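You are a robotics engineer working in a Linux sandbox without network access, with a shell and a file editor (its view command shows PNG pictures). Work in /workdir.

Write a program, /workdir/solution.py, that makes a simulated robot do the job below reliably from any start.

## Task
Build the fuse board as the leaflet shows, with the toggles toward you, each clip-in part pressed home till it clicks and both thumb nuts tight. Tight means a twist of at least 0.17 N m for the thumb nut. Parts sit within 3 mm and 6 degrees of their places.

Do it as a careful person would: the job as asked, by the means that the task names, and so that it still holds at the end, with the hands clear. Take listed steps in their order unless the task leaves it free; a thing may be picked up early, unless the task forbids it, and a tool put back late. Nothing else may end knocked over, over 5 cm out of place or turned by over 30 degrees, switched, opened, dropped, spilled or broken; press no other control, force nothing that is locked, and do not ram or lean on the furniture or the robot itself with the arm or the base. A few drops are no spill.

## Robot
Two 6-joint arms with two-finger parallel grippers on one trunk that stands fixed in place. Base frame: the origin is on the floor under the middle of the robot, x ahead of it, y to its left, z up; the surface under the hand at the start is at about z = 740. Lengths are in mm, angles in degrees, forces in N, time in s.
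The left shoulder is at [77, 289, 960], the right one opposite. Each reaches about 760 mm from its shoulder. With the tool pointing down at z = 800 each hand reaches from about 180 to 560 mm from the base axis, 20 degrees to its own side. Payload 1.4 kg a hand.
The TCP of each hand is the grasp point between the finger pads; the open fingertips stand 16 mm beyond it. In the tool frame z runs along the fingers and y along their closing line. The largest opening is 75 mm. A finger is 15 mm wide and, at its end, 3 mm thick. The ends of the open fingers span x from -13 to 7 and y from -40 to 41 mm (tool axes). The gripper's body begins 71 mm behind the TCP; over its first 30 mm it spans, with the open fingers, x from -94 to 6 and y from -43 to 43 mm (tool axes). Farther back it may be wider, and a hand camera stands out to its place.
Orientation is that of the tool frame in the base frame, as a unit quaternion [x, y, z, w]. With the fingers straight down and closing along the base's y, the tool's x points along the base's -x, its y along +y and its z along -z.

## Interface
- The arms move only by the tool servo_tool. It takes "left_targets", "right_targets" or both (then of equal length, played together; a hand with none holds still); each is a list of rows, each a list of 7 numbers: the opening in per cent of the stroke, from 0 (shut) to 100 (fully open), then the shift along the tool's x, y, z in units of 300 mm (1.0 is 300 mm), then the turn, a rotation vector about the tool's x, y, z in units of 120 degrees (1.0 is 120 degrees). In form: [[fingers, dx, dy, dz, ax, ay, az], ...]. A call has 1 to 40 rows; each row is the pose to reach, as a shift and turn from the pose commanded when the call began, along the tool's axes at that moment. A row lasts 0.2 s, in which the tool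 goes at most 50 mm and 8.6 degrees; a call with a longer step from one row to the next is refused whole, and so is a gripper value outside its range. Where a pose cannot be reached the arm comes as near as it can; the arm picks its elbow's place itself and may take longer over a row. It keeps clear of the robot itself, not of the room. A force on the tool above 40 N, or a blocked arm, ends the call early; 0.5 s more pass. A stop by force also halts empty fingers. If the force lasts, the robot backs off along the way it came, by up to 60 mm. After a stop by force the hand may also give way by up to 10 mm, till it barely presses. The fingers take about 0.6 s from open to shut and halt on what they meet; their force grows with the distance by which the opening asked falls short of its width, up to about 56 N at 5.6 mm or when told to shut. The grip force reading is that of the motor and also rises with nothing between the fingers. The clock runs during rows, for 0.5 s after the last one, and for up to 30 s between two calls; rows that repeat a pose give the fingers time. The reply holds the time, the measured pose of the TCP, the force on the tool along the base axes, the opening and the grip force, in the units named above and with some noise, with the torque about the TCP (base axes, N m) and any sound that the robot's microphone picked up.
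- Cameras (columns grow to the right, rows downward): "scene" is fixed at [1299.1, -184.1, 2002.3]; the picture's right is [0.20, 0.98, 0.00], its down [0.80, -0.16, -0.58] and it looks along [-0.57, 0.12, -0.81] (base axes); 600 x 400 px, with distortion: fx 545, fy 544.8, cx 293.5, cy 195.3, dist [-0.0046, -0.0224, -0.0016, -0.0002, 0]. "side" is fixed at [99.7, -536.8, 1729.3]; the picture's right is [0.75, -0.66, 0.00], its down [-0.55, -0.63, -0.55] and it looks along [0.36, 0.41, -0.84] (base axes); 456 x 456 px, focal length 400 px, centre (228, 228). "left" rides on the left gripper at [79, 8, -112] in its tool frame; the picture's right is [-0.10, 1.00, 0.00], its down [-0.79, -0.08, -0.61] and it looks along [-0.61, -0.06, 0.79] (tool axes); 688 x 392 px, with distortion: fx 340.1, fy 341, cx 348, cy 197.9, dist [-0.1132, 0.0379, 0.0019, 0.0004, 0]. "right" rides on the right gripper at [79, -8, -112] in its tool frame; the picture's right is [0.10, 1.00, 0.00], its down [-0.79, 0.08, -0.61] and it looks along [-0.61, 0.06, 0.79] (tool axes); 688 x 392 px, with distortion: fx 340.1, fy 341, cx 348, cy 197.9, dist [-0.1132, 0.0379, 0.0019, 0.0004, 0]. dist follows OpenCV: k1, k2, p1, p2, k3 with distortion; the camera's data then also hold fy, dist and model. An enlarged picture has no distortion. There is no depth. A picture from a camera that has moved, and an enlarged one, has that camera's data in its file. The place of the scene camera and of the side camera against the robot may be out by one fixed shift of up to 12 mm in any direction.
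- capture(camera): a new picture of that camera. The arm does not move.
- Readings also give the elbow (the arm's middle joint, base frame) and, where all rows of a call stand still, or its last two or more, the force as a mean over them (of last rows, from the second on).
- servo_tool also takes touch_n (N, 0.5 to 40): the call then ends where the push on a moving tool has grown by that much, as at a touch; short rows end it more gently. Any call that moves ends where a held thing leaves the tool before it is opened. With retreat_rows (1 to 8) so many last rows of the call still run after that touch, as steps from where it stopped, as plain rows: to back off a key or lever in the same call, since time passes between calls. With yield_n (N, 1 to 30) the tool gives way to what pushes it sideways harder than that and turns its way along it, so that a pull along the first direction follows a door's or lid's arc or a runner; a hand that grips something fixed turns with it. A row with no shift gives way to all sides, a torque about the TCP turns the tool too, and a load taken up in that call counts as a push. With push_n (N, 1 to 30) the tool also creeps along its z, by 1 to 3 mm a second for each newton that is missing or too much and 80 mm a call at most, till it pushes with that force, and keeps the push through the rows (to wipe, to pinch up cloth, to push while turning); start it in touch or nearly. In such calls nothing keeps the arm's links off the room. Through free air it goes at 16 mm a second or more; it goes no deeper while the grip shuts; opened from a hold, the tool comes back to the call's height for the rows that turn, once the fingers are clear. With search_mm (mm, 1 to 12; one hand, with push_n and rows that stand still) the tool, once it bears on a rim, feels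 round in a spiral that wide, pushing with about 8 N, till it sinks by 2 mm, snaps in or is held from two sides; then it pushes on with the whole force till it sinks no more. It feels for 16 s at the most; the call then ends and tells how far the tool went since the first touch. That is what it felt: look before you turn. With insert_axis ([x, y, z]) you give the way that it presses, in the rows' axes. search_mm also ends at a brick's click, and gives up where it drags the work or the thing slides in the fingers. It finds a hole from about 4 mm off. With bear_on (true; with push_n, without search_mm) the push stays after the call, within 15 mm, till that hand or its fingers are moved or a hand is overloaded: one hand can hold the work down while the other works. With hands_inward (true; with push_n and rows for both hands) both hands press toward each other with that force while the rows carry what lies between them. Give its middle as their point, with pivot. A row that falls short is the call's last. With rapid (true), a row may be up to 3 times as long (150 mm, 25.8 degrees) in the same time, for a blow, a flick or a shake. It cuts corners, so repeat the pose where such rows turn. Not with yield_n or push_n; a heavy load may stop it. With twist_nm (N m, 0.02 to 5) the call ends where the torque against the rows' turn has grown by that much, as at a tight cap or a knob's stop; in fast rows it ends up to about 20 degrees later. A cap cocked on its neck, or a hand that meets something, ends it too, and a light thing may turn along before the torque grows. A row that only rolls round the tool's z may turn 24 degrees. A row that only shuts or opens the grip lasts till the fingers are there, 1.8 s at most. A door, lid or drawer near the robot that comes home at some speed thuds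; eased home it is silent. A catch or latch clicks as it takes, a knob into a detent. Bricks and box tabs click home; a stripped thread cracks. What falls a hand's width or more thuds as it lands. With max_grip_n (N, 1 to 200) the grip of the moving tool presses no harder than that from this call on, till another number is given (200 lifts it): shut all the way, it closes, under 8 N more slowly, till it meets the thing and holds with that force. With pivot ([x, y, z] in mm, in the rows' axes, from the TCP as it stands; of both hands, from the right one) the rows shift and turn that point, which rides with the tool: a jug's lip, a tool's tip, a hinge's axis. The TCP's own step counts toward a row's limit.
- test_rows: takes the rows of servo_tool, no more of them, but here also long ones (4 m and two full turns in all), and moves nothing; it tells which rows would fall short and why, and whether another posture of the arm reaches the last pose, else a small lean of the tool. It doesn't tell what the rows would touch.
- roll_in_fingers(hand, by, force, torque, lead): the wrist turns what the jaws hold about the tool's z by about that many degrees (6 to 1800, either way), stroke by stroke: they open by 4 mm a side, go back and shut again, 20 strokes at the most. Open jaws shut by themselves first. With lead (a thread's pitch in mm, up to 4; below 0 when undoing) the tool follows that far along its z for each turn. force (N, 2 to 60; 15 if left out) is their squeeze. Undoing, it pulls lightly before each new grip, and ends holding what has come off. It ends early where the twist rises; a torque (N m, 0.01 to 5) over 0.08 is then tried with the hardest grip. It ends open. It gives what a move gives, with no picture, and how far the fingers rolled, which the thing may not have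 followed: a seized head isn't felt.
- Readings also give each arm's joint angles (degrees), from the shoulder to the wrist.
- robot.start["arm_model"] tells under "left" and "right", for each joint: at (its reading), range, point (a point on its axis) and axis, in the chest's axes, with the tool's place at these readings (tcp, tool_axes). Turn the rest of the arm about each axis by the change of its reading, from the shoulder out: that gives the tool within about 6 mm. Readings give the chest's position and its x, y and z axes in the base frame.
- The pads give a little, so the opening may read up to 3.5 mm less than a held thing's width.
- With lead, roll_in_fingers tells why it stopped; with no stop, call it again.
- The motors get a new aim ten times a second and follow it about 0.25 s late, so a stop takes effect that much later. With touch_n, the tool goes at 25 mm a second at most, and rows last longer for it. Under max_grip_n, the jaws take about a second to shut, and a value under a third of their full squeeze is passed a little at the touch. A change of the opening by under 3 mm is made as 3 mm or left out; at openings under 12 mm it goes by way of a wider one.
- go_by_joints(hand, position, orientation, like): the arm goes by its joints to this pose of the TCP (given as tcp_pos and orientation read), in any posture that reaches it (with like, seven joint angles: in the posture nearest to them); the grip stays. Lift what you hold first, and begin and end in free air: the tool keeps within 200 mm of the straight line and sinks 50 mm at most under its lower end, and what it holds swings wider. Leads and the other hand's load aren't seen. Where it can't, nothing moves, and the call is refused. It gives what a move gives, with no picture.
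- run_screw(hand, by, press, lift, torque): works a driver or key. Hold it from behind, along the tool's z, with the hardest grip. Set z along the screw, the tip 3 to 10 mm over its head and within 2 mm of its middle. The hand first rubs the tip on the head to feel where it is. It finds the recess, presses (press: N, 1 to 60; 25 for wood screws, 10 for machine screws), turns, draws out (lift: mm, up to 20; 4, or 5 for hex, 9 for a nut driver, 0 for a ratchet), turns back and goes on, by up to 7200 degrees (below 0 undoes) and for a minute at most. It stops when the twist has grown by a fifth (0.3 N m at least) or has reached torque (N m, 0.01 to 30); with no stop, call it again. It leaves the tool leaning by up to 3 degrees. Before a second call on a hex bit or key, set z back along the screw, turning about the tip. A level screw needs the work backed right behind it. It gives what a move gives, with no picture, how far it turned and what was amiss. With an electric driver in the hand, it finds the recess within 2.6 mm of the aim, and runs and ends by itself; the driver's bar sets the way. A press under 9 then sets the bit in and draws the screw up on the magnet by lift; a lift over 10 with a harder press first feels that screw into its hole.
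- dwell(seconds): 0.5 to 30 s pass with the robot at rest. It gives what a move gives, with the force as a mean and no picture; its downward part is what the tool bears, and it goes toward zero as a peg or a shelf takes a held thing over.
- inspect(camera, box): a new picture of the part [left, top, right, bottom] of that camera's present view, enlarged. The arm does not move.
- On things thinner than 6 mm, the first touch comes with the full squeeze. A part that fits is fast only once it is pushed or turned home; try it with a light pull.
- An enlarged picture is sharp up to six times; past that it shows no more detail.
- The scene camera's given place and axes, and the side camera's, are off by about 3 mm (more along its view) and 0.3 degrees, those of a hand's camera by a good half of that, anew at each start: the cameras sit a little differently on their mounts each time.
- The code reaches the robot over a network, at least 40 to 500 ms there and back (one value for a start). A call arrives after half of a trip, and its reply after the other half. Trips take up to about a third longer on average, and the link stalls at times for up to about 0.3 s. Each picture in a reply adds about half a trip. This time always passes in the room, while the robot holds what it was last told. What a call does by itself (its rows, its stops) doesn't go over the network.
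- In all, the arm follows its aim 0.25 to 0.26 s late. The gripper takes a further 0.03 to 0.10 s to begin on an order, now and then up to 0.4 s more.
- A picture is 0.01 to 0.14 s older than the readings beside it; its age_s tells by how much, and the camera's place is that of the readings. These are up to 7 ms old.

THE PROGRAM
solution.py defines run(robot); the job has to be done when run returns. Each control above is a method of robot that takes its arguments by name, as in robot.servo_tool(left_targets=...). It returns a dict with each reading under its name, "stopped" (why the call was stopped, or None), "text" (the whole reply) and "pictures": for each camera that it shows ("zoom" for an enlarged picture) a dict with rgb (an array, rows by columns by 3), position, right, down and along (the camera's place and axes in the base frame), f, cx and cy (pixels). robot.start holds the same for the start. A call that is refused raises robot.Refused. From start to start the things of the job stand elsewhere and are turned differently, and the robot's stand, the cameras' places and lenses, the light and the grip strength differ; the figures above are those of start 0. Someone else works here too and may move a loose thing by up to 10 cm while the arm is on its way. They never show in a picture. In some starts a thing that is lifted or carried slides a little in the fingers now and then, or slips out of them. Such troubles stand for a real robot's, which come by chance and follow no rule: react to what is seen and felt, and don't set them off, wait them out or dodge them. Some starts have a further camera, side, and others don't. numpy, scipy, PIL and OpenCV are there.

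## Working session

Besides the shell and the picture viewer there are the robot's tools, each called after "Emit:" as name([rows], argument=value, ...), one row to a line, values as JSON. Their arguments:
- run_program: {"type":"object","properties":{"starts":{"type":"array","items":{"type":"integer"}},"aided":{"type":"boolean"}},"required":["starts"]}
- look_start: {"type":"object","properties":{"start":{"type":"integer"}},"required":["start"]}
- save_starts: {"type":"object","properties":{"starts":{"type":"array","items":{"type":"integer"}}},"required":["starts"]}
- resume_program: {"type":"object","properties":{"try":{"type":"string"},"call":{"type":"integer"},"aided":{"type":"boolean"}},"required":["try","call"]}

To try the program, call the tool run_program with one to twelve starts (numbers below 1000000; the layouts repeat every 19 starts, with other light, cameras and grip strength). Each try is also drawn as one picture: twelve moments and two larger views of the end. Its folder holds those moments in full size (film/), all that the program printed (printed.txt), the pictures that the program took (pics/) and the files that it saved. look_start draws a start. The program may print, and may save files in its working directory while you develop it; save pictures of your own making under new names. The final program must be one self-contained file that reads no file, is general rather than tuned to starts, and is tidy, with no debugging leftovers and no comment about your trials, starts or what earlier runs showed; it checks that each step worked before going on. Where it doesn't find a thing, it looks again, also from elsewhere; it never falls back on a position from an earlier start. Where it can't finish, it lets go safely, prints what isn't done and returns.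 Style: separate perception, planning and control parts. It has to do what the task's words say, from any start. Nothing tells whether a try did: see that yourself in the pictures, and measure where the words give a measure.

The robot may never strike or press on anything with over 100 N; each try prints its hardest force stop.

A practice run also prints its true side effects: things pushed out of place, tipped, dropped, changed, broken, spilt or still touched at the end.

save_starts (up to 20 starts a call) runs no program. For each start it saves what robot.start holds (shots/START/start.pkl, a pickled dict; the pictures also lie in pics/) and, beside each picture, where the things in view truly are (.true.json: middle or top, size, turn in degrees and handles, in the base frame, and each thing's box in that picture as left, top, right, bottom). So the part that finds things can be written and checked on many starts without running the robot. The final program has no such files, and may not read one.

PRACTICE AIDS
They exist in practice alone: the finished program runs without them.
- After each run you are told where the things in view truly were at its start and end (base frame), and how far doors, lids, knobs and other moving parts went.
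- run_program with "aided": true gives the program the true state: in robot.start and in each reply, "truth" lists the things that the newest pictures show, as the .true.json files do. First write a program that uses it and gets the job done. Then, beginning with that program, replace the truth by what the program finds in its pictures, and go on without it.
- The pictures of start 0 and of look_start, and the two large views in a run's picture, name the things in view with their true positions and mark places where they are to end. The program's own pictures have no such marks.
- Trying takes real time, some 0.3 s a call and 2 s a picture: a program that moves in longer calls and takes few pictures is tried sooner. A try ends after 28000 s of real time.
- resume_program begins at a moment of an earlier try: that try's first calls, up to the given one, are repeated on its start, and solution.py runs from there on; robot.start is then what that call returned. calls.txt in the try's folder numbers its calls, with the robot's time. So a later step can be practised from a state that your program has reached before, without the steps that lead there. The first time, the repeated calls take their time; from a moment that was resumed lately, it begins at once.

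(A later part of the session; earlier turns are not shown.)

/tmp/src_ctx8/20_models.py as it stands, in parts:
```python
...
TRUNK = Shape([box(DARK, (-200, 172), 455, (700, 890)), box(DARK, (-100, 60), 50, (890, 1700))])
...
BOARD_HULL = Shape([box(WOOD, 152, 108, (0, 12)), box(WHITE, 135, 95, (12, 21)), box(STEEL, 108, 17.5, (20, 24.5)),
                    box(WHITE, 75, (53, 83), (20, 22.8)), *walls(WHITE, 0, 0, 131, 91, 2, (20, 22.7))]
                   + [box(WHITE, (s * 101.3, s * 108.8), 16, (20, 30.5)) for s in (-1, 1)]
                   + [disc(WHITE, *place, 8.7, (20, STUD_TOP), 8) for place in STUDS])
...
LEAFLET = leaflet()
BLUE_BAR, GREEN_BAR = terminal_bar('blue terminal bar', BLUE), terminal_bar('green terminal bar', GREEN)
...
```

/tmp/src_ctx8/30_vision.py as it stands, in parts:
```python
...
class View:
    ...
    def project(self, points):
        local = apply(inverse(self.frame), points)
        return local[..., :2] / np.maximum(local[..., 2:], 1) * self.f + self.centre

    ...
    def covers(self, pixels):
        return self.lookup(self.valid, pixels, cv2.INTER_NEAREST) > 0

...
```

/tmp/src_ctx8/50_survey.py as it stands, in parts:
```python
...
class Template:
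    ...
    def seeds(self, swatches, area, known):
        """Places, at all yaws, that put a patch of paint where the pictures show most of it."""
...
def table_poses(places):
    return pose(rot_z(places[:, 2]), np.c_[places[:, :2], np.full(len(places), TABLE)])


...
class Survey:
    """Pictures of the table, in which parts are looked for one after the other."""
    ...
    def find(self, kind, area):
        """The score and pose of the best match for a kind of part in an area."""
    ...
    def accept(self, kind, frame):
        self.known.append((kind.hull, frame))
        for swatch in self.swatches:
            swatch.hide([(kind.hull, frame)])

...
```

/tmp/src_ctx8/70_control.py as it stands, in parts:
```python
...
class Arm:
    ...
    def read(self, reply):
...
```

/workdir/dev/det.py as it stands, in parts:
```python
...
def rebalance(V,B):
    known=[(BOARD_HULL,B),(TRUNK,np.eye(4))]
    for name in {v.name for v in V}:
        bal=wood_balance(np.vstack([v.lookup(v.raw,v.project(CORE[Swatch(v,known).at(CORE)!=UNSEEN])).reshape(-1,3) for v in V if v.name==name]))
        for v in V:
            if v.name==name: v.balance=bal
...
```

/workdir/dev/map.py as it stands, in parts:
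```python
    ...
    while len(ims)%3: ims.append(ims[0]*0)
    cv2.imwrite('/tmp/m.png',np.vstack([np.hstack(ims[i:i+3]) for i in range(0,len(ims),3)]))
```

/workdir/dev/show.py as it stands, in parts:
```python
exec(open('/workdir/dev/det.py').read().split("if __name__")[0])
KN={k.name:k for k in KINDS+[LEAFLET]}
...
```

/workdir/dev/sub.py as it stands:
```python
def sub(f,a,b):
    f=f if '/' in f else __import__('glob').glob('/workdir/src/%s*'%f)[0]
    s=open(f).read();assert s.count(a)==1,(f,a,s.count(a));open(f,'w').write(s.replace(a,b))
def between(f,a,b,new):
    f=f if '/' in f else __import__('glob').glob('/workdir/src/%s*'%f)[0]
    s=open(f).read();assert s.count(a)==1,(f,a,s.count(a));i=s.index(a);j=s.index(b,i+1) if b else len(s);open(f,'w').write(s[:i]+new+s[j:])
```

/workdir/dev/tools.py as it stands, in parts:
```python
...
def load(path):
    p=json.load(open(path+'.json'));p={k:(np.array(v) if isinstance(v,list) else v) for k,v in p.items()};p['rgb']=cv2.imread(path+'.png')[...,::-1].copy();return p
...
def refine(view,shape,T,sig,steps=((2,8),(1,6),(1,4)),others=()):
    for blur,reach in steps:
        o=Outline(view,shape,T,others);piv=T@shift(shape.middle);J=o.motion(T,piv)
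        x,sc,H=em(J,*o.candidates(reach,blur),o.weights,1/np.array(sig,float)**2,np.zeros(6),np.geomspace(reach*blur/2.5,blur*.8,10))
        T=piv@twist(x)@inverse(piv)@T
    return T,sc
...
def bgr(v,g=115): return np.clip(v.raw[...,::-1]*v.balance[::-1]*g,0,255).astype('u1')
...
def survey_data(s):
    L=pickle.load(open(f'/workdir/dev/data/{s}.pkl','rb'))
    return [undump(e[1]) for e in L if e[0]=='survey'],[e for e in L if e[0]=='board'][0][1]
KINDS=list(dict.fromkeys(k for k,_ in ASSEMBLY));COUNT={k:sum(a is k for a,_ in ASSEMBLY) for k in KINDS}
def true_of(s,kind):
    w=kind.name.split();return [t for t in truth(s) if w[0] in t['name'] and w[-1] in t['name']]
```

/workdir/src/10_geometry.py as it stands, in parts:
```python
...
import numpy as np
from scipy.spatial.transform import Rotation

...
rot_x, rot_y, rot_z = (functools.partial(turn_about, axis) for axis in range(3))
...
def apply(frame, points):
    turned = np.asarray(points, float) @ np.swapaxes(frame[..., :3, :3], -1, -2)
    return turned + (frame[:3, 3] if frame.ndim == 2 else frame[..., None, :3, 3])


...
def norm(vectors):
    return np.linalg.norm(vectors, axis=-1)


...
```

```bash
cd /workdir; sed -i 's/^from scipy.spatial.transform import Rotation/from scipy.spatial import ConvexHull\nfrom scipy.spatial.transform import Rotation/' src/10_geometry.py; export OMP_NUM_THREADS=1 OPENBLAS_NUM_THREADS=1; (QUICK=1 python3 dev/plan.py 14 15 16 2 4 > /tmp/l1.txt 2>&1 & QUICK=1 python3 dev/plan.py 7 8 9 12 18 > /tmp/l2.txt 2>&1; wait); cat /tmp/l1.txt /tmp/l2.txt; cat src/50_survey.py
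```

```text
14 blba:RG42(-20,21)RG35(-89,6)Ro14Ls1 46s
15 grba:RG41(-29,5)RG37(-29,5)[yebr]Rd2Ro12Ls3 37s
16 blba:RG34(-40,43)[blbr]Rd2Ro22Ld4Rs3 39s
2 early enst:RG34(-41,43) hoho:LG31(-50,32)[clco]Ld4LG26(-88,-17)Ls1 27s
4 early enst:LG31(3,149) blba:absent 27s
7 early enst:LG37(-34,145) hoho:LG35(-29,-3)[clco]Ld3LG28(-149,7)Ls3 36s
8 early enst:LG31(-19,118) 24s
9 early grgr:FAIL grgr:FAIL(681,76) resw:RG38(-47,36)RG33(-59,4)Ro12Ls1 hoho:LG34(-58,-68)[clco]Ld3LG26(-144,41)Ls2 22s
12 early enst:Rd11 hoho:LG32(-94,116)Ls8 24s
18 hoho:LG26(-89,-8)Ls1 30s


# ======================================================================================
# Perception: finding things by their colours in many pictures at once
# ======================================================================================

LEVELS = 60
UNSEEN = LEVELS ** 3
LEAST_MATCH = .3


def colour_features(rgb):
    """Brightness, redness and blueness of balanced colours."""
    logs = np.log(rgb + .06)
    return np.stack([logs.mean(-1), logs[..., 0] - logs[..., 1], logs[..., 2] - logs[..., 1]], -1)


def colour_codes(rgb):
    return np.minimum(np.sqrt(rgb) * 36, LEVELS - 1).astype(np.int32) @ np.array([LEVELS ** 2, LEVELS, 1], np.int32)


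@functools.cache
def agreements():
    """For each paint and each quantised colour, how well they agree compared with the best paint."""
    colours = colour_features(((np.indices((LEVELS,) * 3).reshape(3, -1).T + .5) / 36) ** 2)
    likelihoods = []
    for mean, spread in zip(colour_features(PALETTE), PAINT_SPREADS):
        axes = rot_x(heading(mean[1:] + (.05, -.08)))
        likelihoods.append((1 + norm((colours - mean) @ axes / spread) ** 2 / 6) ** -4.5 / spread.prod() ** .5)
    likelihoods = np.array(likelihoods) * np.where(np.isin(range(len(PALETTE)), (WOOD, WHITE)), 2.5, 1)[:, None]
    return np.c_[np.sqrt(likelihoods / likelihoods.max(0)), np.zeros(len(PALETTE))].astype(np.float32)


def wood_balance(colours):
    """The gains that give the table top, which most of these colours come from, its usual colour."""
    warmth = (colours[:, 0] + 1.) / (colours[:, 2] + 1.)
    return PALETTE[WOOD] / (np.median(colours[warmth >= np.median(warmth)], 0) + 1)


class Swatch:
    """A view's quantised colours, without the places that known things cover."""

    def __init__(self, view, known=()):
        self.view, self.codes = view, colour_codes(cv2.GaussianBlur(view.raw, (0, 0), .7) * view.balance.astype(np.float32))
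        self.codes[view.valid == 0] = UNSEEN
        self.hide([*view.blockers, *known])

    def hide(self, things):
        for shape, frame in things:
            for solid in shape.solids:
                corners = apply(frame, solid.corners)
                if apply(inverse(self.view.frame), corners)[:, 2].min() > 15:
                    outline = cv2.convexHull(np.round(self.view.project(corners)).astype(np.int32))
                    cv2.fillConvexPoly(self.codes, outline, UNSEEN)

    def at(self, points):
        pixels = np.clip(self.view.project(points) + .5, 0, np.array(self.codes.shape[::-1]) - 1).astype(int)
        return self.codes[pixels[..., 1], pixels[..., 0]]


SIGHTS = rot_z(np.arange(16) * 22.5) @ rot_y(np.arange(5)[:, None] * 15 + 7.5) @ Z


class Template:
    """Painted points on a kind of part as it lies and in the air round it, and from where each can be seen."""

    def __init__(self, kind, rest):
        self.kind, self.rest = kind, rest
        random, shape = np.random.default_rng(0), Shape([solid.moved(rest) for solid in kind.shape.solids])
        eyes = shape.middle + 1500 * SIGHTS.reshape(-1, 3)
        hits = []
        for eye in eyes[::5]:
            rays = unit(random.uniform(shape.low, shape.high, (600, 3)) - eye)
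            distance, paint, normal = shape.trace(eye, rays)
            hit = np.isfinite(distance)
            hits.append(np.c_[eye + distance[hit, None] * rays[hit], normal[hit], paint[hit]])
        hits = random.permutation(np.vstack(hits))
        paints = [paint for paint in np.unique(hits[:, 6]).astype(int) if paint == kind.key or np.mean(hits[:, 6] == paint) > .06]
        self.marks = [self.mark(shape, hits[hits[:, 6] == paint], paint) for paint in paints]
        groups = [hits[hits[:, 6] == paint][:24 if paint == kind.key and len(paints) > 1 else 48] for paint in paints]
        points, normals, _ = np.split(np.vstack(groups), (3, 6), 1)
        facing = [(shape.trace(eye, unit(points - eye))[0] > norm(points - eye) - .5) * np.sum(normals * unit(eye - points), 1) for eye in eyes]
        air, gap = random.uniform(shape.low - [15, 15, 0], shape.high + [15, 15, 0], (4000, 3)), 4 + shape.radius / 30
        air = air[np.abs(shape.gaps(air, 30) - gap - 1) < 1][:80]
        lines = air + np.multiply.outer(np.linspace(-1.5, 1.5, 31) * shape.radius, SIGHTS.reshape(-1, 1, 3))
        clear = shape.gaps(lines.reshape(-1, 3), gap).reshape(lines.shape[:3]).min(0) > gap - 1
        self.points, self.weights = np.vstack([points, air]), np.c_[np.maximum(facing, 0), clear].reshape(*SIGHTS.shape[:2], -1)
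        sizes = [len(group) for group in groups + [air]]
        self.paints, self.groups = np.repeat(paints + [WOOD], sizes), np.repeat(np.eye(len(sizes)), sizes, 0)
        self.unseen_shares = np.array([.5 if np.mean(hits[:, 6] == paint) < .3 else .2 for paint in paints] + [.5])

    @staticmethod
    def mark(shape, hits, paint):
        """The middle and the size of the largest patch of a paint."""
        patches = [hits[Shape([solid]).gaps(hits[:, :3], 9) < 8, :3] for solid in shape.solids if solid.paint == paint]
        patch = max(patches, key=len)
        return paint, np.median(patch, 0), max(4, np.sqrt(patch[:, :2].std(0).prod()))

    def shares(self, swatches, frames):
        """For some poses on the table, how much of each paint agrees with the pictures and how much is seen."""
        points = apply(frames, self.points)
        agreed, seen = np.zeros((2, *points.shape[:2]))
        for swatch in swatches:
            near = np.nonzero(swatch.view.covers(swatch.view.project(frames[:, :3, 3])) | (self.kind.shape.radius > 80))[0]
            codes = swatch.at(points[near])
            x, y, z = unit(apply(inverse(frames[near]), swatch.view.frame[None, :3, 3])[:, 0]).T
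            steep, round_about = np.degrees(np.arccos(z)) // 15, np.round(heading((x, y)) / 22.5) % 16
            weights = self.weights[np.minimum(steep, 4).astype(int), round_about.astype(int)] * (codes != UNSEEN)
            agreed[near] += weights * agreements()[self.paints, codes]
            seen[near] += weights
        return agreed @ self.groups, seen @ self.groups

    def scores(self, swatches, places):
        """How well each place (x, y and yaw) suits the pictures, from zero to one."""
        agreed, seen = self.shares(swatches, table_poses(places.reshape(-1, 3)))
        return np.exp(np.log((agreed + 4 * self.unseen_shares) / (seen + 4)).mean(1)).reshape(places.shape[:-1])

    def seeds(self, swatches, area, known):
        """Places, at all yaws, that put a patch of paint where the pictures show most of it."""
        yaws = np.arange(0, 360, 15) if len(self.kind.twins) < 3 else np.zeros(1)
        places = []
        for paint, middle, size in self.marks:
            grid = np.stack(np.meshgrid(*(np.arange(*limits, size / 1.5) for limits in area), TABLE + middle[2], indexing='ij'), -1)[:, :, 0]
            codes = np.array([swatch.at(grid) for swatch in swatches])
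            share = agreements()[paint, codes].sum(0) / ((codes != UNSEEN).sum(0) + .5 + len(swatches) / 20)
            share = cv2.GaussianBlur(share, (0, 0), 1.2)
            peaks = share == cv2.dilate(share, np.ones((5, 5)))
            peaks[peaks] = gaps(grid[peaks] * [1, 1, 0] + (TABLE + 8) * Z, known, 1) > 0
            spots = grid[peaks][np.argsort(-share[peaks])[:12], :2]
            places.append(np.dstack([spots[:, None] - (rot_z(yaws) @ middle)[:, :2], np.tile(yaws, (len(spots), 1))]))
        return np.vstack(places)

    def search(self, swatches, area, known):
        """The best poses for the part in an area, with their scores."""
        places = self.seeds(swatches, area, known)
        scores = self.scores(swatches, places)
        best = np.argsort(-scores.max(1))[:6, None]
        places = places[best, np.argsort(-scores, 1)[best[:, 0], :3]].reshape(-1, 3)
        random = np.random.default_rng(0)
        spread = np.array([3 + self.kind.shape.radius / 8] * 2 + [10])
        for shrink in .75 ** np.arange(7):
            trials = places[:, None] + random.normal(size=(len(places), 24, 3)) * spread * shrink * (np.arange(24) > 0)[:, None]
            scores = self.scores(swatches, trials)
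            kept = np.argsort(-scores.max(1))[:max(6, len(places) - 4)]
            places, scores = trials[kept, scores[kept].argmax(1)], scores[kept].max(1)
        return list(zip(scores, table_poses(places) @ self.rest))


def table_poses(places):
    return pose(rot_z(places[:, 2]), np.c_[places[:, :2], np.full(len(places), TABLE)])


@functools.cache
def templates_of(kind):
    return [Template(kind, rest) for rest in kind.rests]


def distance_between(kind, first, second):
    """How far a part's corners go from one pose to another, or to one that looks the same."""
    return norm(apply(first @ kind.twins, kind.hull.corners) - apply(second, kind.hull.corners)).max(1).min()


def flat_spread(doubt, turn):
    return doubt, doubt, .1, .1, .1, turn


def key_share(view, kind, frame, others):
    """How much of a part's telling paint shows where it should; a half where none of it can be seen."""
    pixels = view.project(apply(frame, kind.key_points))
    _, paint, _, owner = view.trace([(kind.shape, frame), *others, *view.blockers], pixels)
    pixels = np.unique(np.round(pixels[(paint == kind.key) & (owner == 0) & view.covers(pixels)] / 2).astype(int) * 2, axis=0)
    return (agreements()[kind.key, colour_codes(view.lookup(view.raw, pixels) * view.balance)].sum() + 4) / (len(pixels) + 8)


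def find_board(view):
    """The best fit of the board anywhere in front of the robot."""
    fits = [fit_pose([view], BOARD, pose(rot_z(-90), (x, y, TABLE)), flat_spread(18, 4), count=200)
            for x in range(440, 570, 40) for y in range(-180, 181, 45)]
    best = max(fits, key=lambda fit: fit.score)
    return fit_pose([view], BOARD, best.frame, (4, 4, 4, .5, .5, 1))


def find_leaflet(views, board):
    """The leaflet stands behind the board and faces the robot."""
    fits = [fit_pose(views, LEAFLET.shape, board @ shift(x, y, 0), flat_spread(22, 5), count=50)
            for x in range(-150, 151, 50) for y in (180, 225, 270)]
    return max(fits, key=lambda fit: fit.score).frame


class Survey:
    """Pictures of the table, in which parts are looked for one after the other."""

    def __init__(self, views, known):
        self.known = list(known)
        self.swatches = [Swatch(view, known) for view in views]

    def best_views(self, shape, frame, count):
        points = apply(frame, shape.corners[::len(shape.corners) // 16 + 1])
        sizes = [np.mean(swatch.at(points) != UNSEEN) ** 3 * swatch.view.f / norm(swatch.view.frame[:3, 3] - frame[:3, 3])
                 for swatch in self.swatches]
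        return [self.swatches[index].view for index in np.argsort(sizes)[::-1][:count] if sizes[index] > .2 * max(sizes)]

    def find(self, kind, area):
        """The score and pose of the best match for a kind of part in an area."""
        matches = []
        for score, frame in sorted((match for template in templates_of(kind) for match in template.search(self.swatches, area, self.known)),
                                   key=lambda match: -match[0]):
            middle = apply(frame, kind.shape.middle)[:2]
            differs = all(distance_between(kind, frame, other) > 9 for _, other, _ in matches)
            if differs and np.all((middle > area[:, 0]) & (middle < area[:, 1])) and self.has_room(kind, frame):
                if not matches or (score > .7 * matches[0][0] and len(matches) < 4):
                    doubt = flat_spread(3 + kind.shape.radius / 15, 6)
                    fit = fit_pose(self.best_views(kind.shape, frame, 4), kind.shape, frame, doubt, self.known, count=100)
                    matches.append((score, frame, fit))
        scored = [(score * np.sqrt(fit.score), fit.frame) for score, _, fit in matches if self.has_room(kind, fit.frame)]
        return max(scored, key=lambda match: match[0], default=(0, None))

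    def has_room(self, kind, frame):
        room = gaps(apply(frame, np.vstack([kind.hull.middle, kind.skin])), self.known, 1)
        return room[0] > 0 and room.min() > -5

    def accept(self, kind, frame):
        self.known.append((kind.hull, frame))
        for swatch in self.swatches:
            swatch.hide([(kind.hull, frame)])

    def find_all(self, kinds, area):
        """Find one part for each entry of a list of kinds, the large ones first."""
        found = []
        for _, alike in itertools.groupby(sorted(kinds, key=lambda kind: -kind.shape.radius), lambda kind: kind.shape.radius):
            alike, matches = list(alike), {}
            while alike:
                for kind in set(alike) - set(matches):
                    matches[kind] = self.find(kind, area)
                kind = max(matches, key=lambda kind: matches[kind][0])
                score, frame = matches.pop(kind)
                alike.remove(kind)
                if score > LEAST_MATCH:
                    found.append((kind, frame, score))
                    self.accept(kind, frame)
                    matches = {kind: match for kind, match in matches.items() if match[0] > .55 and self.has_room(kind, match[1])}
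        return found
```

```bash
cd /workdir; cat dev/det.py; cat dev/tools.py | head -30; ls shots | head -30
```

```text
exec(open('/workdir/dev/tools.py').read())
CORE=np.array([(x,y,TABLE) for x in np.linspace(240,700,20) for y in np.linspace(-480,480,41)])
def rebalance(V,B):
    known=[(BOARD_HULL,B),(TRUNK,np.eye(4))]
    for name in {v.name for v in V}:
        bal=wood_balance(np.vstack([v.lookup(v.raw,v.project(CORE[Swatch(v,known).at(CORE)!=UNSEEN])).reshape(-1,3) for v in V if v.name==name]))
        for v in V:
            if v.name==name: v.balance=bal
ORDER=[HOOD,RED_SWITCH,BLUE_SWITCH,PURPLE_BREAKER,ORANGE_BREAKER,GREEN_BREAKER,YELLOW_BREAKER,GREEN_BAR,BLUE_BAR,BLACK_BREAKER,GROMMET,NUT,END_STOP,COVER]
if __name__=='__main__':
  for s in map(int,sys.argv[1:]):
    V,B=survey_data(s);t=time.time()
    if os.environ.get('NOSIDE'): V=[v for v in V if v.name!='side']
    rebalance(V,B);S=Survey(V,[(BOARD_HULL,B),(TRUNK,np.eye(4))])
    LF=find_leaflet(S.best_views(LEAFLET.shape,B@shift(0,225,0),5),B);S.accept(LEAFLET,LF);area=B[:2,3:]+[[-300,400],[-600,600]]
    print(s,(LF[:2,3]-B[:2,3]).round(),round(heading(LF[:3,0])),'%.0fs'%(time.time()-t),end=' ');found=[(LEAFLET,LF)]
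    R=S.find_all([k for k,_ in ASSEMBLY],area);found+=[r[:2] for r in R]
    for k in ORDER:
        tr=true_of(s,k);txt=[]
        for kk,T,sc in R:
            if kk is not k: continue
            m=apply(T,k.shape.middle);e=min([norm(m-t['centre']) for t in tr]) if tr else -1
            txt.append('%d'%(sc*100)+('(%d%s)'%(e,'!!!'*int(e>8)) if e>5 else ''))
        txt+=['NONE']*(COUNT[k]-len(txt))
        if os.environ.get('FP'): txt.append('f%d'%(S.find(k,area)[0]*100))
        print(k.name[:2]+k.name.split()[-1][:2],'/'.join(txt),end=' ')
    print('%.0fs'%(time.time()-t),flush=True);pickle.dump([(k.name,T) for k,T in found],open(f'dev/data/found{s}.pkl','wb'))
    v=View(pickle.load(open(f'shots/{s}/start.pkl','rb'))['pictures']['scene']);v.frame=V[0].frame;v.balance=V[0].balance;im=bgr(v)
    for k,T in found: wire(im,v,k.hull if k is not LEAFLET else k.shape,T,(0,0,255) if k in(COVER,NUT,LEAFLET) else (0,255,0))
    cv2.imwrite(f'/tmp/lab{s}.png',im)
import pickle,json,sys,time,glob,os
for _f in sorted(glob.glob('/workdir/src/*.py')): exec(compile(open(_f).read(),_f,'exec'))
np.set_printoptions(precision=2,suppress=True,linewidth=200)
sys.path.insert(0,'/workdir/dev');from mont import mont
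def load(path):
    p=json.load(open(path+'.json'));p={k:(np.array(v) if isinstance(v,list) else v) for k,v in p.items()};p['rgb']=cv2.imread(path+'.png')[...,::-1].copy();return p
def draw(view,outs,scale=2,gain=1.4,crop=False):
    im=cv2.resize(np.clip(view.raw[...,::-1]*gain,0,255).astype('u1'),None,fx=scale,fy=scale,interpolation=cv2.INTER_CUBIC)
    for o in outs:
        for p,w in zip(o.pixels,o.weights): cv2.circle(im,tuple(np.round(((p+.5)*scale-.5)*16).astype(int)),14,(0,0,255) if w==1 else (255,0,255),-1,cv2.LINE_AA,4)
    if crop:
        P=np.vstack([o.pixels for o in outs])*scale;a=np.maximum(P.min(0)-20,0).astype(int);b=(P.max(0)+20).astype(int);im=im[a[1]:b[1],a[0]:b[0]]
    return im
def wire(im,view,shape,T,col=(0,0,255),scale=1):
    P=apply(T,shape.corners)
    for a,b in shape.ends:
        S=np.linspace(P[a],P[b],12);S=S[apply(inverse(view.frame),S)[:,2]>20]
        if len(S)>1: cv2.polylines(im,[np.round(((view.project(S)+.5)*scale-.5)*16).astype(np.int32)],False,col,1,cv2.LINE_AA,4)
def em(J,off,st,w,prior,x0,sigmas):
    x=np.zeros(J.shape[1])
    for s in sigmas:
        d=off-(J@x)[:,None];k=st*np.exp(-.5*(d/s)**2);t=k.sum(1);W=w*t/(t+.15)/s**2*.3
        r=(k*d).sum(1)/(t+1e-9)
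        x=x+np.linalg.solve((J.T*W)@J+np.diag(prior),J.T@(W*r)-prior*(x+x0))
    return x,np.sum(w*t)/w.sum(),(J.T*W)@J
def coarse(view,shape,T,sig,blur,reach=14,n=4000,others=()):
    o=Outline(view,shape,T,others,count=300);piv=T@shift(shape.middle);J=o.motion(T,piv)
    R=o.responses(reach,blur);R=R**2/(R**2+.15**2)*o.weights[:,None]
    rng=np.random.default_rng(0);xs=rng.normal(size=(n,6))*sig
    for it in range(5):
0
1
10
11
12
13
14
15
16
17
18
2
3
4
5
6
7
8
9
```

```bash
cd /workdir; cat > /tmp/miss.py <<'E'
exec(open('/workdir/dev/det.py').read().split("if __name__")[0])
ims=[]
for s in (4,6):
    V,B=survey_data(s);rebalance(V,B);t=true_of(s,BLUE_BAR);print(s,[(x['centre'],x.get('yaw'),x.get('tilt')) for x in t],B[:2,3],[v.name for v in V].count('side'))
    c=np.array(t[0]['centre']);n=0
    for v in V:
        p=v.project(c[None])[0]
        if v.covers(p[None])[0] and v.name!='side' and n<6:
            r=int(70*v.f/norm(v.frame[:3,3]-c));im=cv2.getRectSubPix(bgr(v),(2*r,2*r),tuple(map(float,p)));im=cv2.resize(im,(200,200));cv2.putText(im,'%d %s'%(s,v.name),(2,12),0,.5,(0,255,255));ims.append(im);n+=1
    ims+=[np.zeros((200,200,3),'u1')]*(6-n)
    S=Survey(V,[(BOARD_HULL,B),(TRUNK,np.eye(4))])
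    for n_,T in pickle.load(open(f'dev/data/found{s}.pkl','rb')):
        k={k.name:k for k in KINDS+[LEAFLET]}[n_]
        if norm(apply(T,k.shape.middle)-c)<120: print('  near',n_,apply(T,k.shape.middle).round())
        S.accept(k,T)
    for area in (B[:2,3:]+[[-300,400],[-600,600]],c[:2,None]+[-80,80]):
        sc,T=S.find(BLUE_BAR,area);print('  ',sc,T is not None and apply(T,BLUE_BAR.shape.middle))
cv2.imwrite('/tmp/m.png',np.vstack([np.hstack(ims[:6]),np.hstack(ims[6:])]))
E
python3 /tmp/miss.py
```

```text
4 [([296.0, -142.0, 747.0], -12.0, 90)] [486.   -50.57] 6
  near end stop [313. -54. 745.]
   0.29804990689293986 [ 299.07 -132.81  746.99]
   0.5243597221039805 [ 297.34 -140.94  746.98]
6 [([282.0, -333.0, 747.0], -25.0, 90)] [485.26   0.33] 6
  near black breaker [ 365. -412.  776.]
   0.457942262819814 [ 281.5  -335.21  746.86]
   0.4575500735969471 [ 281.5  -335.21  746.86]
```

View /tmp/m.png

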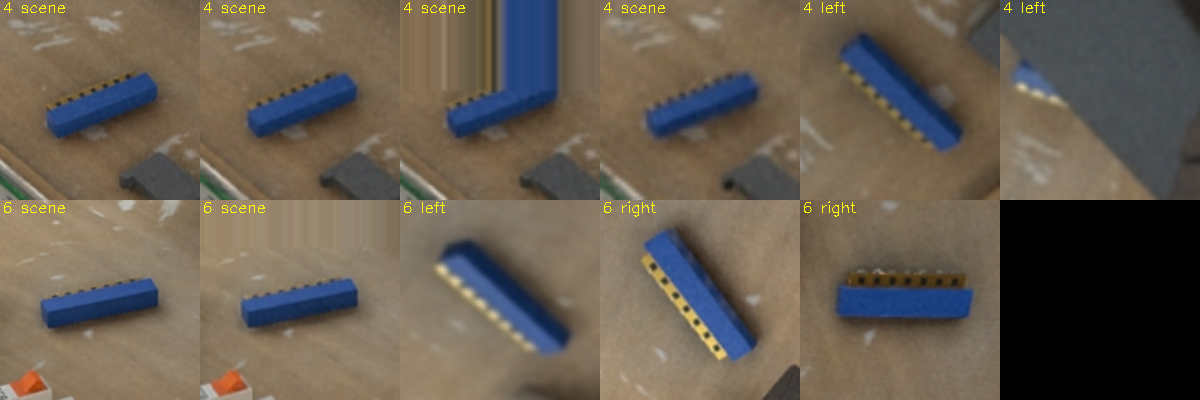

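```bash
cd /workdir; python3 - <<'E'
exec(open('dev/sub.py').read())
between('50',"    def search(self, swatches, area, known):","def table_poses",'''    def refine(self, swatches, places):
        """The best few of some places after a random descent from each, and their scores."""
        random = np.random.default_rng(0)
        spread = np.array([3 + self.kind.shape.radius / 8] * 2 + [10])
        for shrink in .75 ** np.arange(7):
            trials = places[:, None] + random.normal(size=(len(places), 24, 3)) * spread * shrink * (np.arange(24) > 0)[:, None]
            scores = self.scores(swatches, trials)
            kept = np.argsort(-scores.max(1))[:max(6, len(places) - 3)]
            places, scores = trials[kept, scores[kept].argmax(1)], scores[kept].max(1)
        return places, scores

    def search(self, swatches, area, known):
        """The best poses for the part in an area, with their scores. The best are also tried the other way round."""
        places = self.seeds(swatches, area, known)
        scores = self.scores(swatches, places)
        best = np.argsort(-scores.max(1))[:6, None]
        places, scores = self.refine(swatches, places[best, np.argsort(-scores, 1)[best[:, 0], :3]].reshape(-1, 3))
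        if not self.kind.round:
            turned = [places[:3] + np.c_[2 * (rot_z(places[:3, 2]) @ middle)[:, :2], [180] * 3] for _, middle, _ in self.marks]
            places, scores = self.refine(swatches, np.vstack([places, *turned]))
        return list(zip(scores, table_poses(places) @ self.rest))


''')
E
export OMP_NUM_THREADS=1 OPENBLAS_NUM_THREADS=1 NOSIDE=1; (python3 dev/det.py 4 10 7 > /tmp/l1.txt 2>&1 & python3 dev/det.py 6 11 15 > /tmp/l2.txt 2>&1; wait); cat /tmp/l1.txt /tmp/l2.txt; sed -n '/^class Kind/,/^def rail_feet/p' src/20_models.py
```

```text
4 [ 236. -105.] -89 1s hoho 57 resw 68 blsw 66 pubr 55 orbr 69 grbr 70 yebr 55 grba 45 blba 51 blbr 51/58 grgr 75/53/47 thnu 71/70 enst 74/61 clco 60 23s
10 [260. -68.] -90 1s hoho 59(5) resw 59 blsw 65(6) pubr 63 orbr 60 grbr 49(5) yebr 61(5) grba 35(11!!!) blba 59 blbr 52/44(5) grgr 76/57/53 thnu 70/68 enst 69/58 clco 55 24s
7 [254. -49.] -92 1s hoho 61 resw 70 blsw 67 pubr 68 orbr 64 grbr 68 yebr 52(5) grba 51 blba 48 blbr 61/52 grgr 67/64/61 thnu 79/71 enst 65/58 clco 65 18s
6 [ 259. -178.] -88 1s hoho 70 resw 72 blsw 71 pubr 62 orbr 65 grbr 60 yebr 50 grba 60 blba NONE blbr 58/59 grgr 63/61/58 thnu 70/67 enst 78/39 clco 60 20s
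11 [247.  24.] -95 1s hoho 57 resw 72 blsw 79 pubr 68 orbr 68 grbr 58 yebr 50 grba 59 blba 49 blbr 55/54 grgr 69/68/61 thnu 79/74 enst 73/67 clco 58 21s
15 [188. -26.] -94 1s hoho 71 resw 64 blsw 73 pubr 63 orbr 65 grbr 64 yebr 63 grba 58 blba 49 blbr 62/60 grgr 65/61/61 thnu 73/70 enst 72/57 clco 61 15s
class Kind:
    """A sort of part: its telling paint, how it looks, what room it takes, where it can be held,
    how it can lie, its weight in N, the turns that leave it the same, and how hard it may be squeezed."""
    name: str
    key: int
    shape: Shape
    hull: Shape
    faces: list
    rests: list
    weight: float
    twins: tuple = (0,)
    squeeze: float = 200

    def __post_init__(self):
        self.twins = pose(rot_z(self.twins))
        self.skin = self.hull.skin(max(6, self.hull.radius / 8))
        self.key_points = np.vstack([solid.skin(max(2, self.hull.radius / 20)) for solid in self.shape.solids if solid.paint == self.key])
        self.round = len(self.twins) > 2
        self.rests = [self.resting(turn) for turn in self.rests]

    def resting(self, turn):
        """The pose with this turn whose lowest point is at zero, with its middle over the origin."""
        middle = turn @ self.shape.middle
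        return pose(turn, (-middle[0], -middle[1], -(self.shape.corners @ turn[2]).min()))


UPRIGHT = np.eye(3)
ON_FLANK = [rot_y(90), rot_y(-90)]
ALL_ROUND = range(0, 360, 15)


def module(name, paint, poles):
    half = 8.9 * poles
    body = [box(WHITE, half, 42, (6, 43.7)), box(WHITE, half, 22.5, (43.7, 65.5))]
    solids = body + rail_feet(WHITE, half, 42, 1.5) + [
        box(paint, half - 1, (-20.5, -.8), (65.5, 65.7)),
        prism(paint, [(-17, 65.5), (-6.2, 65.5), (-14, 72.8), (-17.9, 71.3)], 0, 3 - half, half - 3)]
    for side, x in itertools.product((-1, 1), (0,) if poles == 1 else (-9, 9)):
        solids += [disc(DARK, x, side * 33, 3.6, (43.7, 43.8), 14), disc(STEEL, x, side * 33, 2.7, (43.7, 43.9), 14),
                   box(DARK, (x - 4, x + 4), (side * 42, side * 42.1), (17.6, 27.9))]
    hull = [box(WHITE, half, (s * 17.8, s * 42), (0, 6)) for s in (-1, 1)] + body
    hull += [box(paint, half - 3, (-18, -6), (65.5, 73))]
    faces = [Faces((0, 0, 54.6), Y, 45, X, (half, 10.9)), Faces((0, 0, 48), X, 2 * half, Y, (22.5, 17.5)),
             Faces((0, 0, 25), X, 2 * half, Y, (42, 18.5))]
    faces += [Faces((0, s * 32, 21.85), Z, 43.7, X, (half - 1, 9.5)) for s in (-1, 1)]
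    return Kind(name, paint, Shape(solids), Shape(hull), faces, [UPRIGHT, *ON_FLANK], poles)


def end_stop():
    body = box(SLATE, 4.9, 24, (6, 36))
    hull = [body] + [box(SLATE, 4.9, (s * 17.8, s * 24), (0, 6)) for s in (-1, 1)]
    faces = [Faces((0, 0, 19), Y, 48, Z, (17, 4.9)), Faces((0, 0, 21), X, 9.8, Y, (24, 15)), Faces((0, 0, 21), Z, 30, Y, (16, 4.9))]
    return Kind('end stop', SLATE, Shape([body] + rail_feet(SLATE, 4.9, 24, .3)), Shape(hull), faces, [UPRIGHT, ON_FLANK[0]], .15, (0, 180))


def terminal_bar(name, paint):
    hull = [box(paint, 40, 7, (0, 16)), box(BRASS, 34.7, 4.45, (16, 23.3))]
    holes = [box(DARK, (k * 9.4 - 1.9, k * 9.4 + 1.9), 4.55, (17.5, 21.4)) for k in range(-3, 4)]
    screws = [disc(STEEL, k * 9.4, 0, 2.5, (23.3, 24), 8) for k in range(-3, 4)]
    faces = [Faces((0, 0, 8), Y, 14, X, (40, 8)), Faces((0, 0, 11.8), Z, 23.6, X, (34.7, 5))]
    return Kind(name, paint, Shape(hull + holes + screws), Shape(hull), faces, [UPRIGHT, rot_x(90)], .5, (0, 180))


def round_faces(radius, low, high):
    return [Faces((0, 0, (low + high) / 2), Y, 2 * radius, X, (3, (high - low) / 2))]


def grommet():
    solids = [disc(DARK, 0, 0, r, z) for r, z in ((10, (0, 6)), (14, (6, 15.8)), (10.2, (15.8, 19)), (7, (19, 22)), (4, (22, 25)))]
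    hull = [disc(DARK, 0, 0, r, z, 12) for r, z in ((10, (0, 6)), (14, (6, 16)), (9, (16, 25)))]
    return Kind('grommet', DARK, Shape(solids), Shape(hull), round_faces(14, 6, 16), [UPRIGHT], .1, ALL_ROUND)


def thumb_nut():
    solids = [disc(BRASS, 0, 0, 12.1, (0, 12)), disc(DARK, 0, 0, 3.25, (-.1, 12.1), 12)]
    return Kind('thumb nut', BRASS, Shape(solids), Shape([disc(BRASS, 0, 0, 12, (0, 12), 12)]), round_faces(12, 0, 12), [UPRIGHT], .3, ALL_ROUND, 25)


def hood():
    top = (47.5, 50)
    handles = [box(GREY, 49.5, (s * 56.7, s * 69.4), (50, 64)) for s in (-1, 1)]
    solids = walls(WHITE, 0, 0, 135, 95, 2.5, (0, 50)) + handles + [disc(DARK, *place, 3.8, (50, 50.1), 14) for place in STUDS]
    solids += [plate for s in (-1, 1) for plate in (box(WHITE, 135, (s * 23, s * 95), top), box(WHITE, (s * 90.5, s * 135), 95, top))]
    faces = [Faces((0, s * 63.05, 57), Y, 12.7, X, (49.5, 7)) for s in (-1, 1)]
    return Kind('hood', GREY, Shape(solids), Shape([box(WHITE, 135, 95, (0, 50))] + handles), faces, [UPRIGHT], 3, (0, 180))


def clear_cover():
    shape = Shape([box(CLEAR, 92.5, 25.7, (0, 28.5))])
    return Kind('clear cover', CLEAR, shape, shape, [Faces((0, 0, 14), Y, 51.4, X, (92, 14))], [UPRIGHT], .5, (0, 180), 20)


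def leaflet():
    """The leaflet on its stand; the origin is the middle of its lower edge."""
    shape = Shape([box(WHITE, 210, (0, 4), (0, 299)).moved(pose(rot_x(-25))), box(WHITE, 210, (0, 180), (0, 3))])
    hull = Shape([prism(WHITE, [(-6, 0), (122, 278), (135, 278), (186, 0)], 0, -216, 216)])
    return Kind('leaflet', WHITE, shape, hull, [], [UPRIGHT], 0)


LEAFLET = leaflet()
BLUE_BAR, GREEN_BAR = terminal_bar('blue terminal bar', BLUE), terminal_bar('green terminal bar', GREEN)
RED_SWITCH, BLUE_SWITCH = module('red main switch', RED, 2), module('blue safety switch', BLUE, 2)
GREEN_BREAKER, ORANGE_BREAKER, BLACK_BREAKER, PURPLE_BREAKER, YELLOW_BREAKER = (
    module(f'{name} breaker', paint, 1) for name, paint in
    (('green', GREEN), ('orange', ORANGE), ('black', DARK), ('purple', PURPLE), ('yellow', YELLOW)))
END_STOP, GROMMET, NUT, HOOD, COVER = end_stop(), grommet(), thumb_nut(), hood(), clear_cover()

# The leaflet's steps in their order: each part and its seat on the board.
RAIL_ROW = ((END_STOP, -95), (RED_SWITCH, -72), (BLUE_SWITCH, -36), (GREEN_BREAKER, -9), (ORANGE_BREAKER, 9),
            (BLACK_BREAKER, 27), (BLACK_BREAKER, 45), (PURPLE_BREAKER, 63), (YELLOW_BREAKER, 81), (END_STOP, 95))
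ASSEMBLY = ([(BLUE_BAR, shift(*SOCKETS[BLUE], PLATE)), (GREEN_BAR, shift(*SOCKETS[GREEN], PLATE))]
            + [(GROMMET, shift(*place, PLATE)) for place in GROMMET_HOLES]
            + [(kind, shift(x, 0, RAIL_SEAT)) for kind, x in RAIL_ROW]
            + [(HOOD, shift(0, 0, PLATE))] + [(NUT, shift(*place, HOOD_TOP + 2)) for place in STUDS]
            + [(COVER, shift(0, 0, HOOD_TOP))])
```

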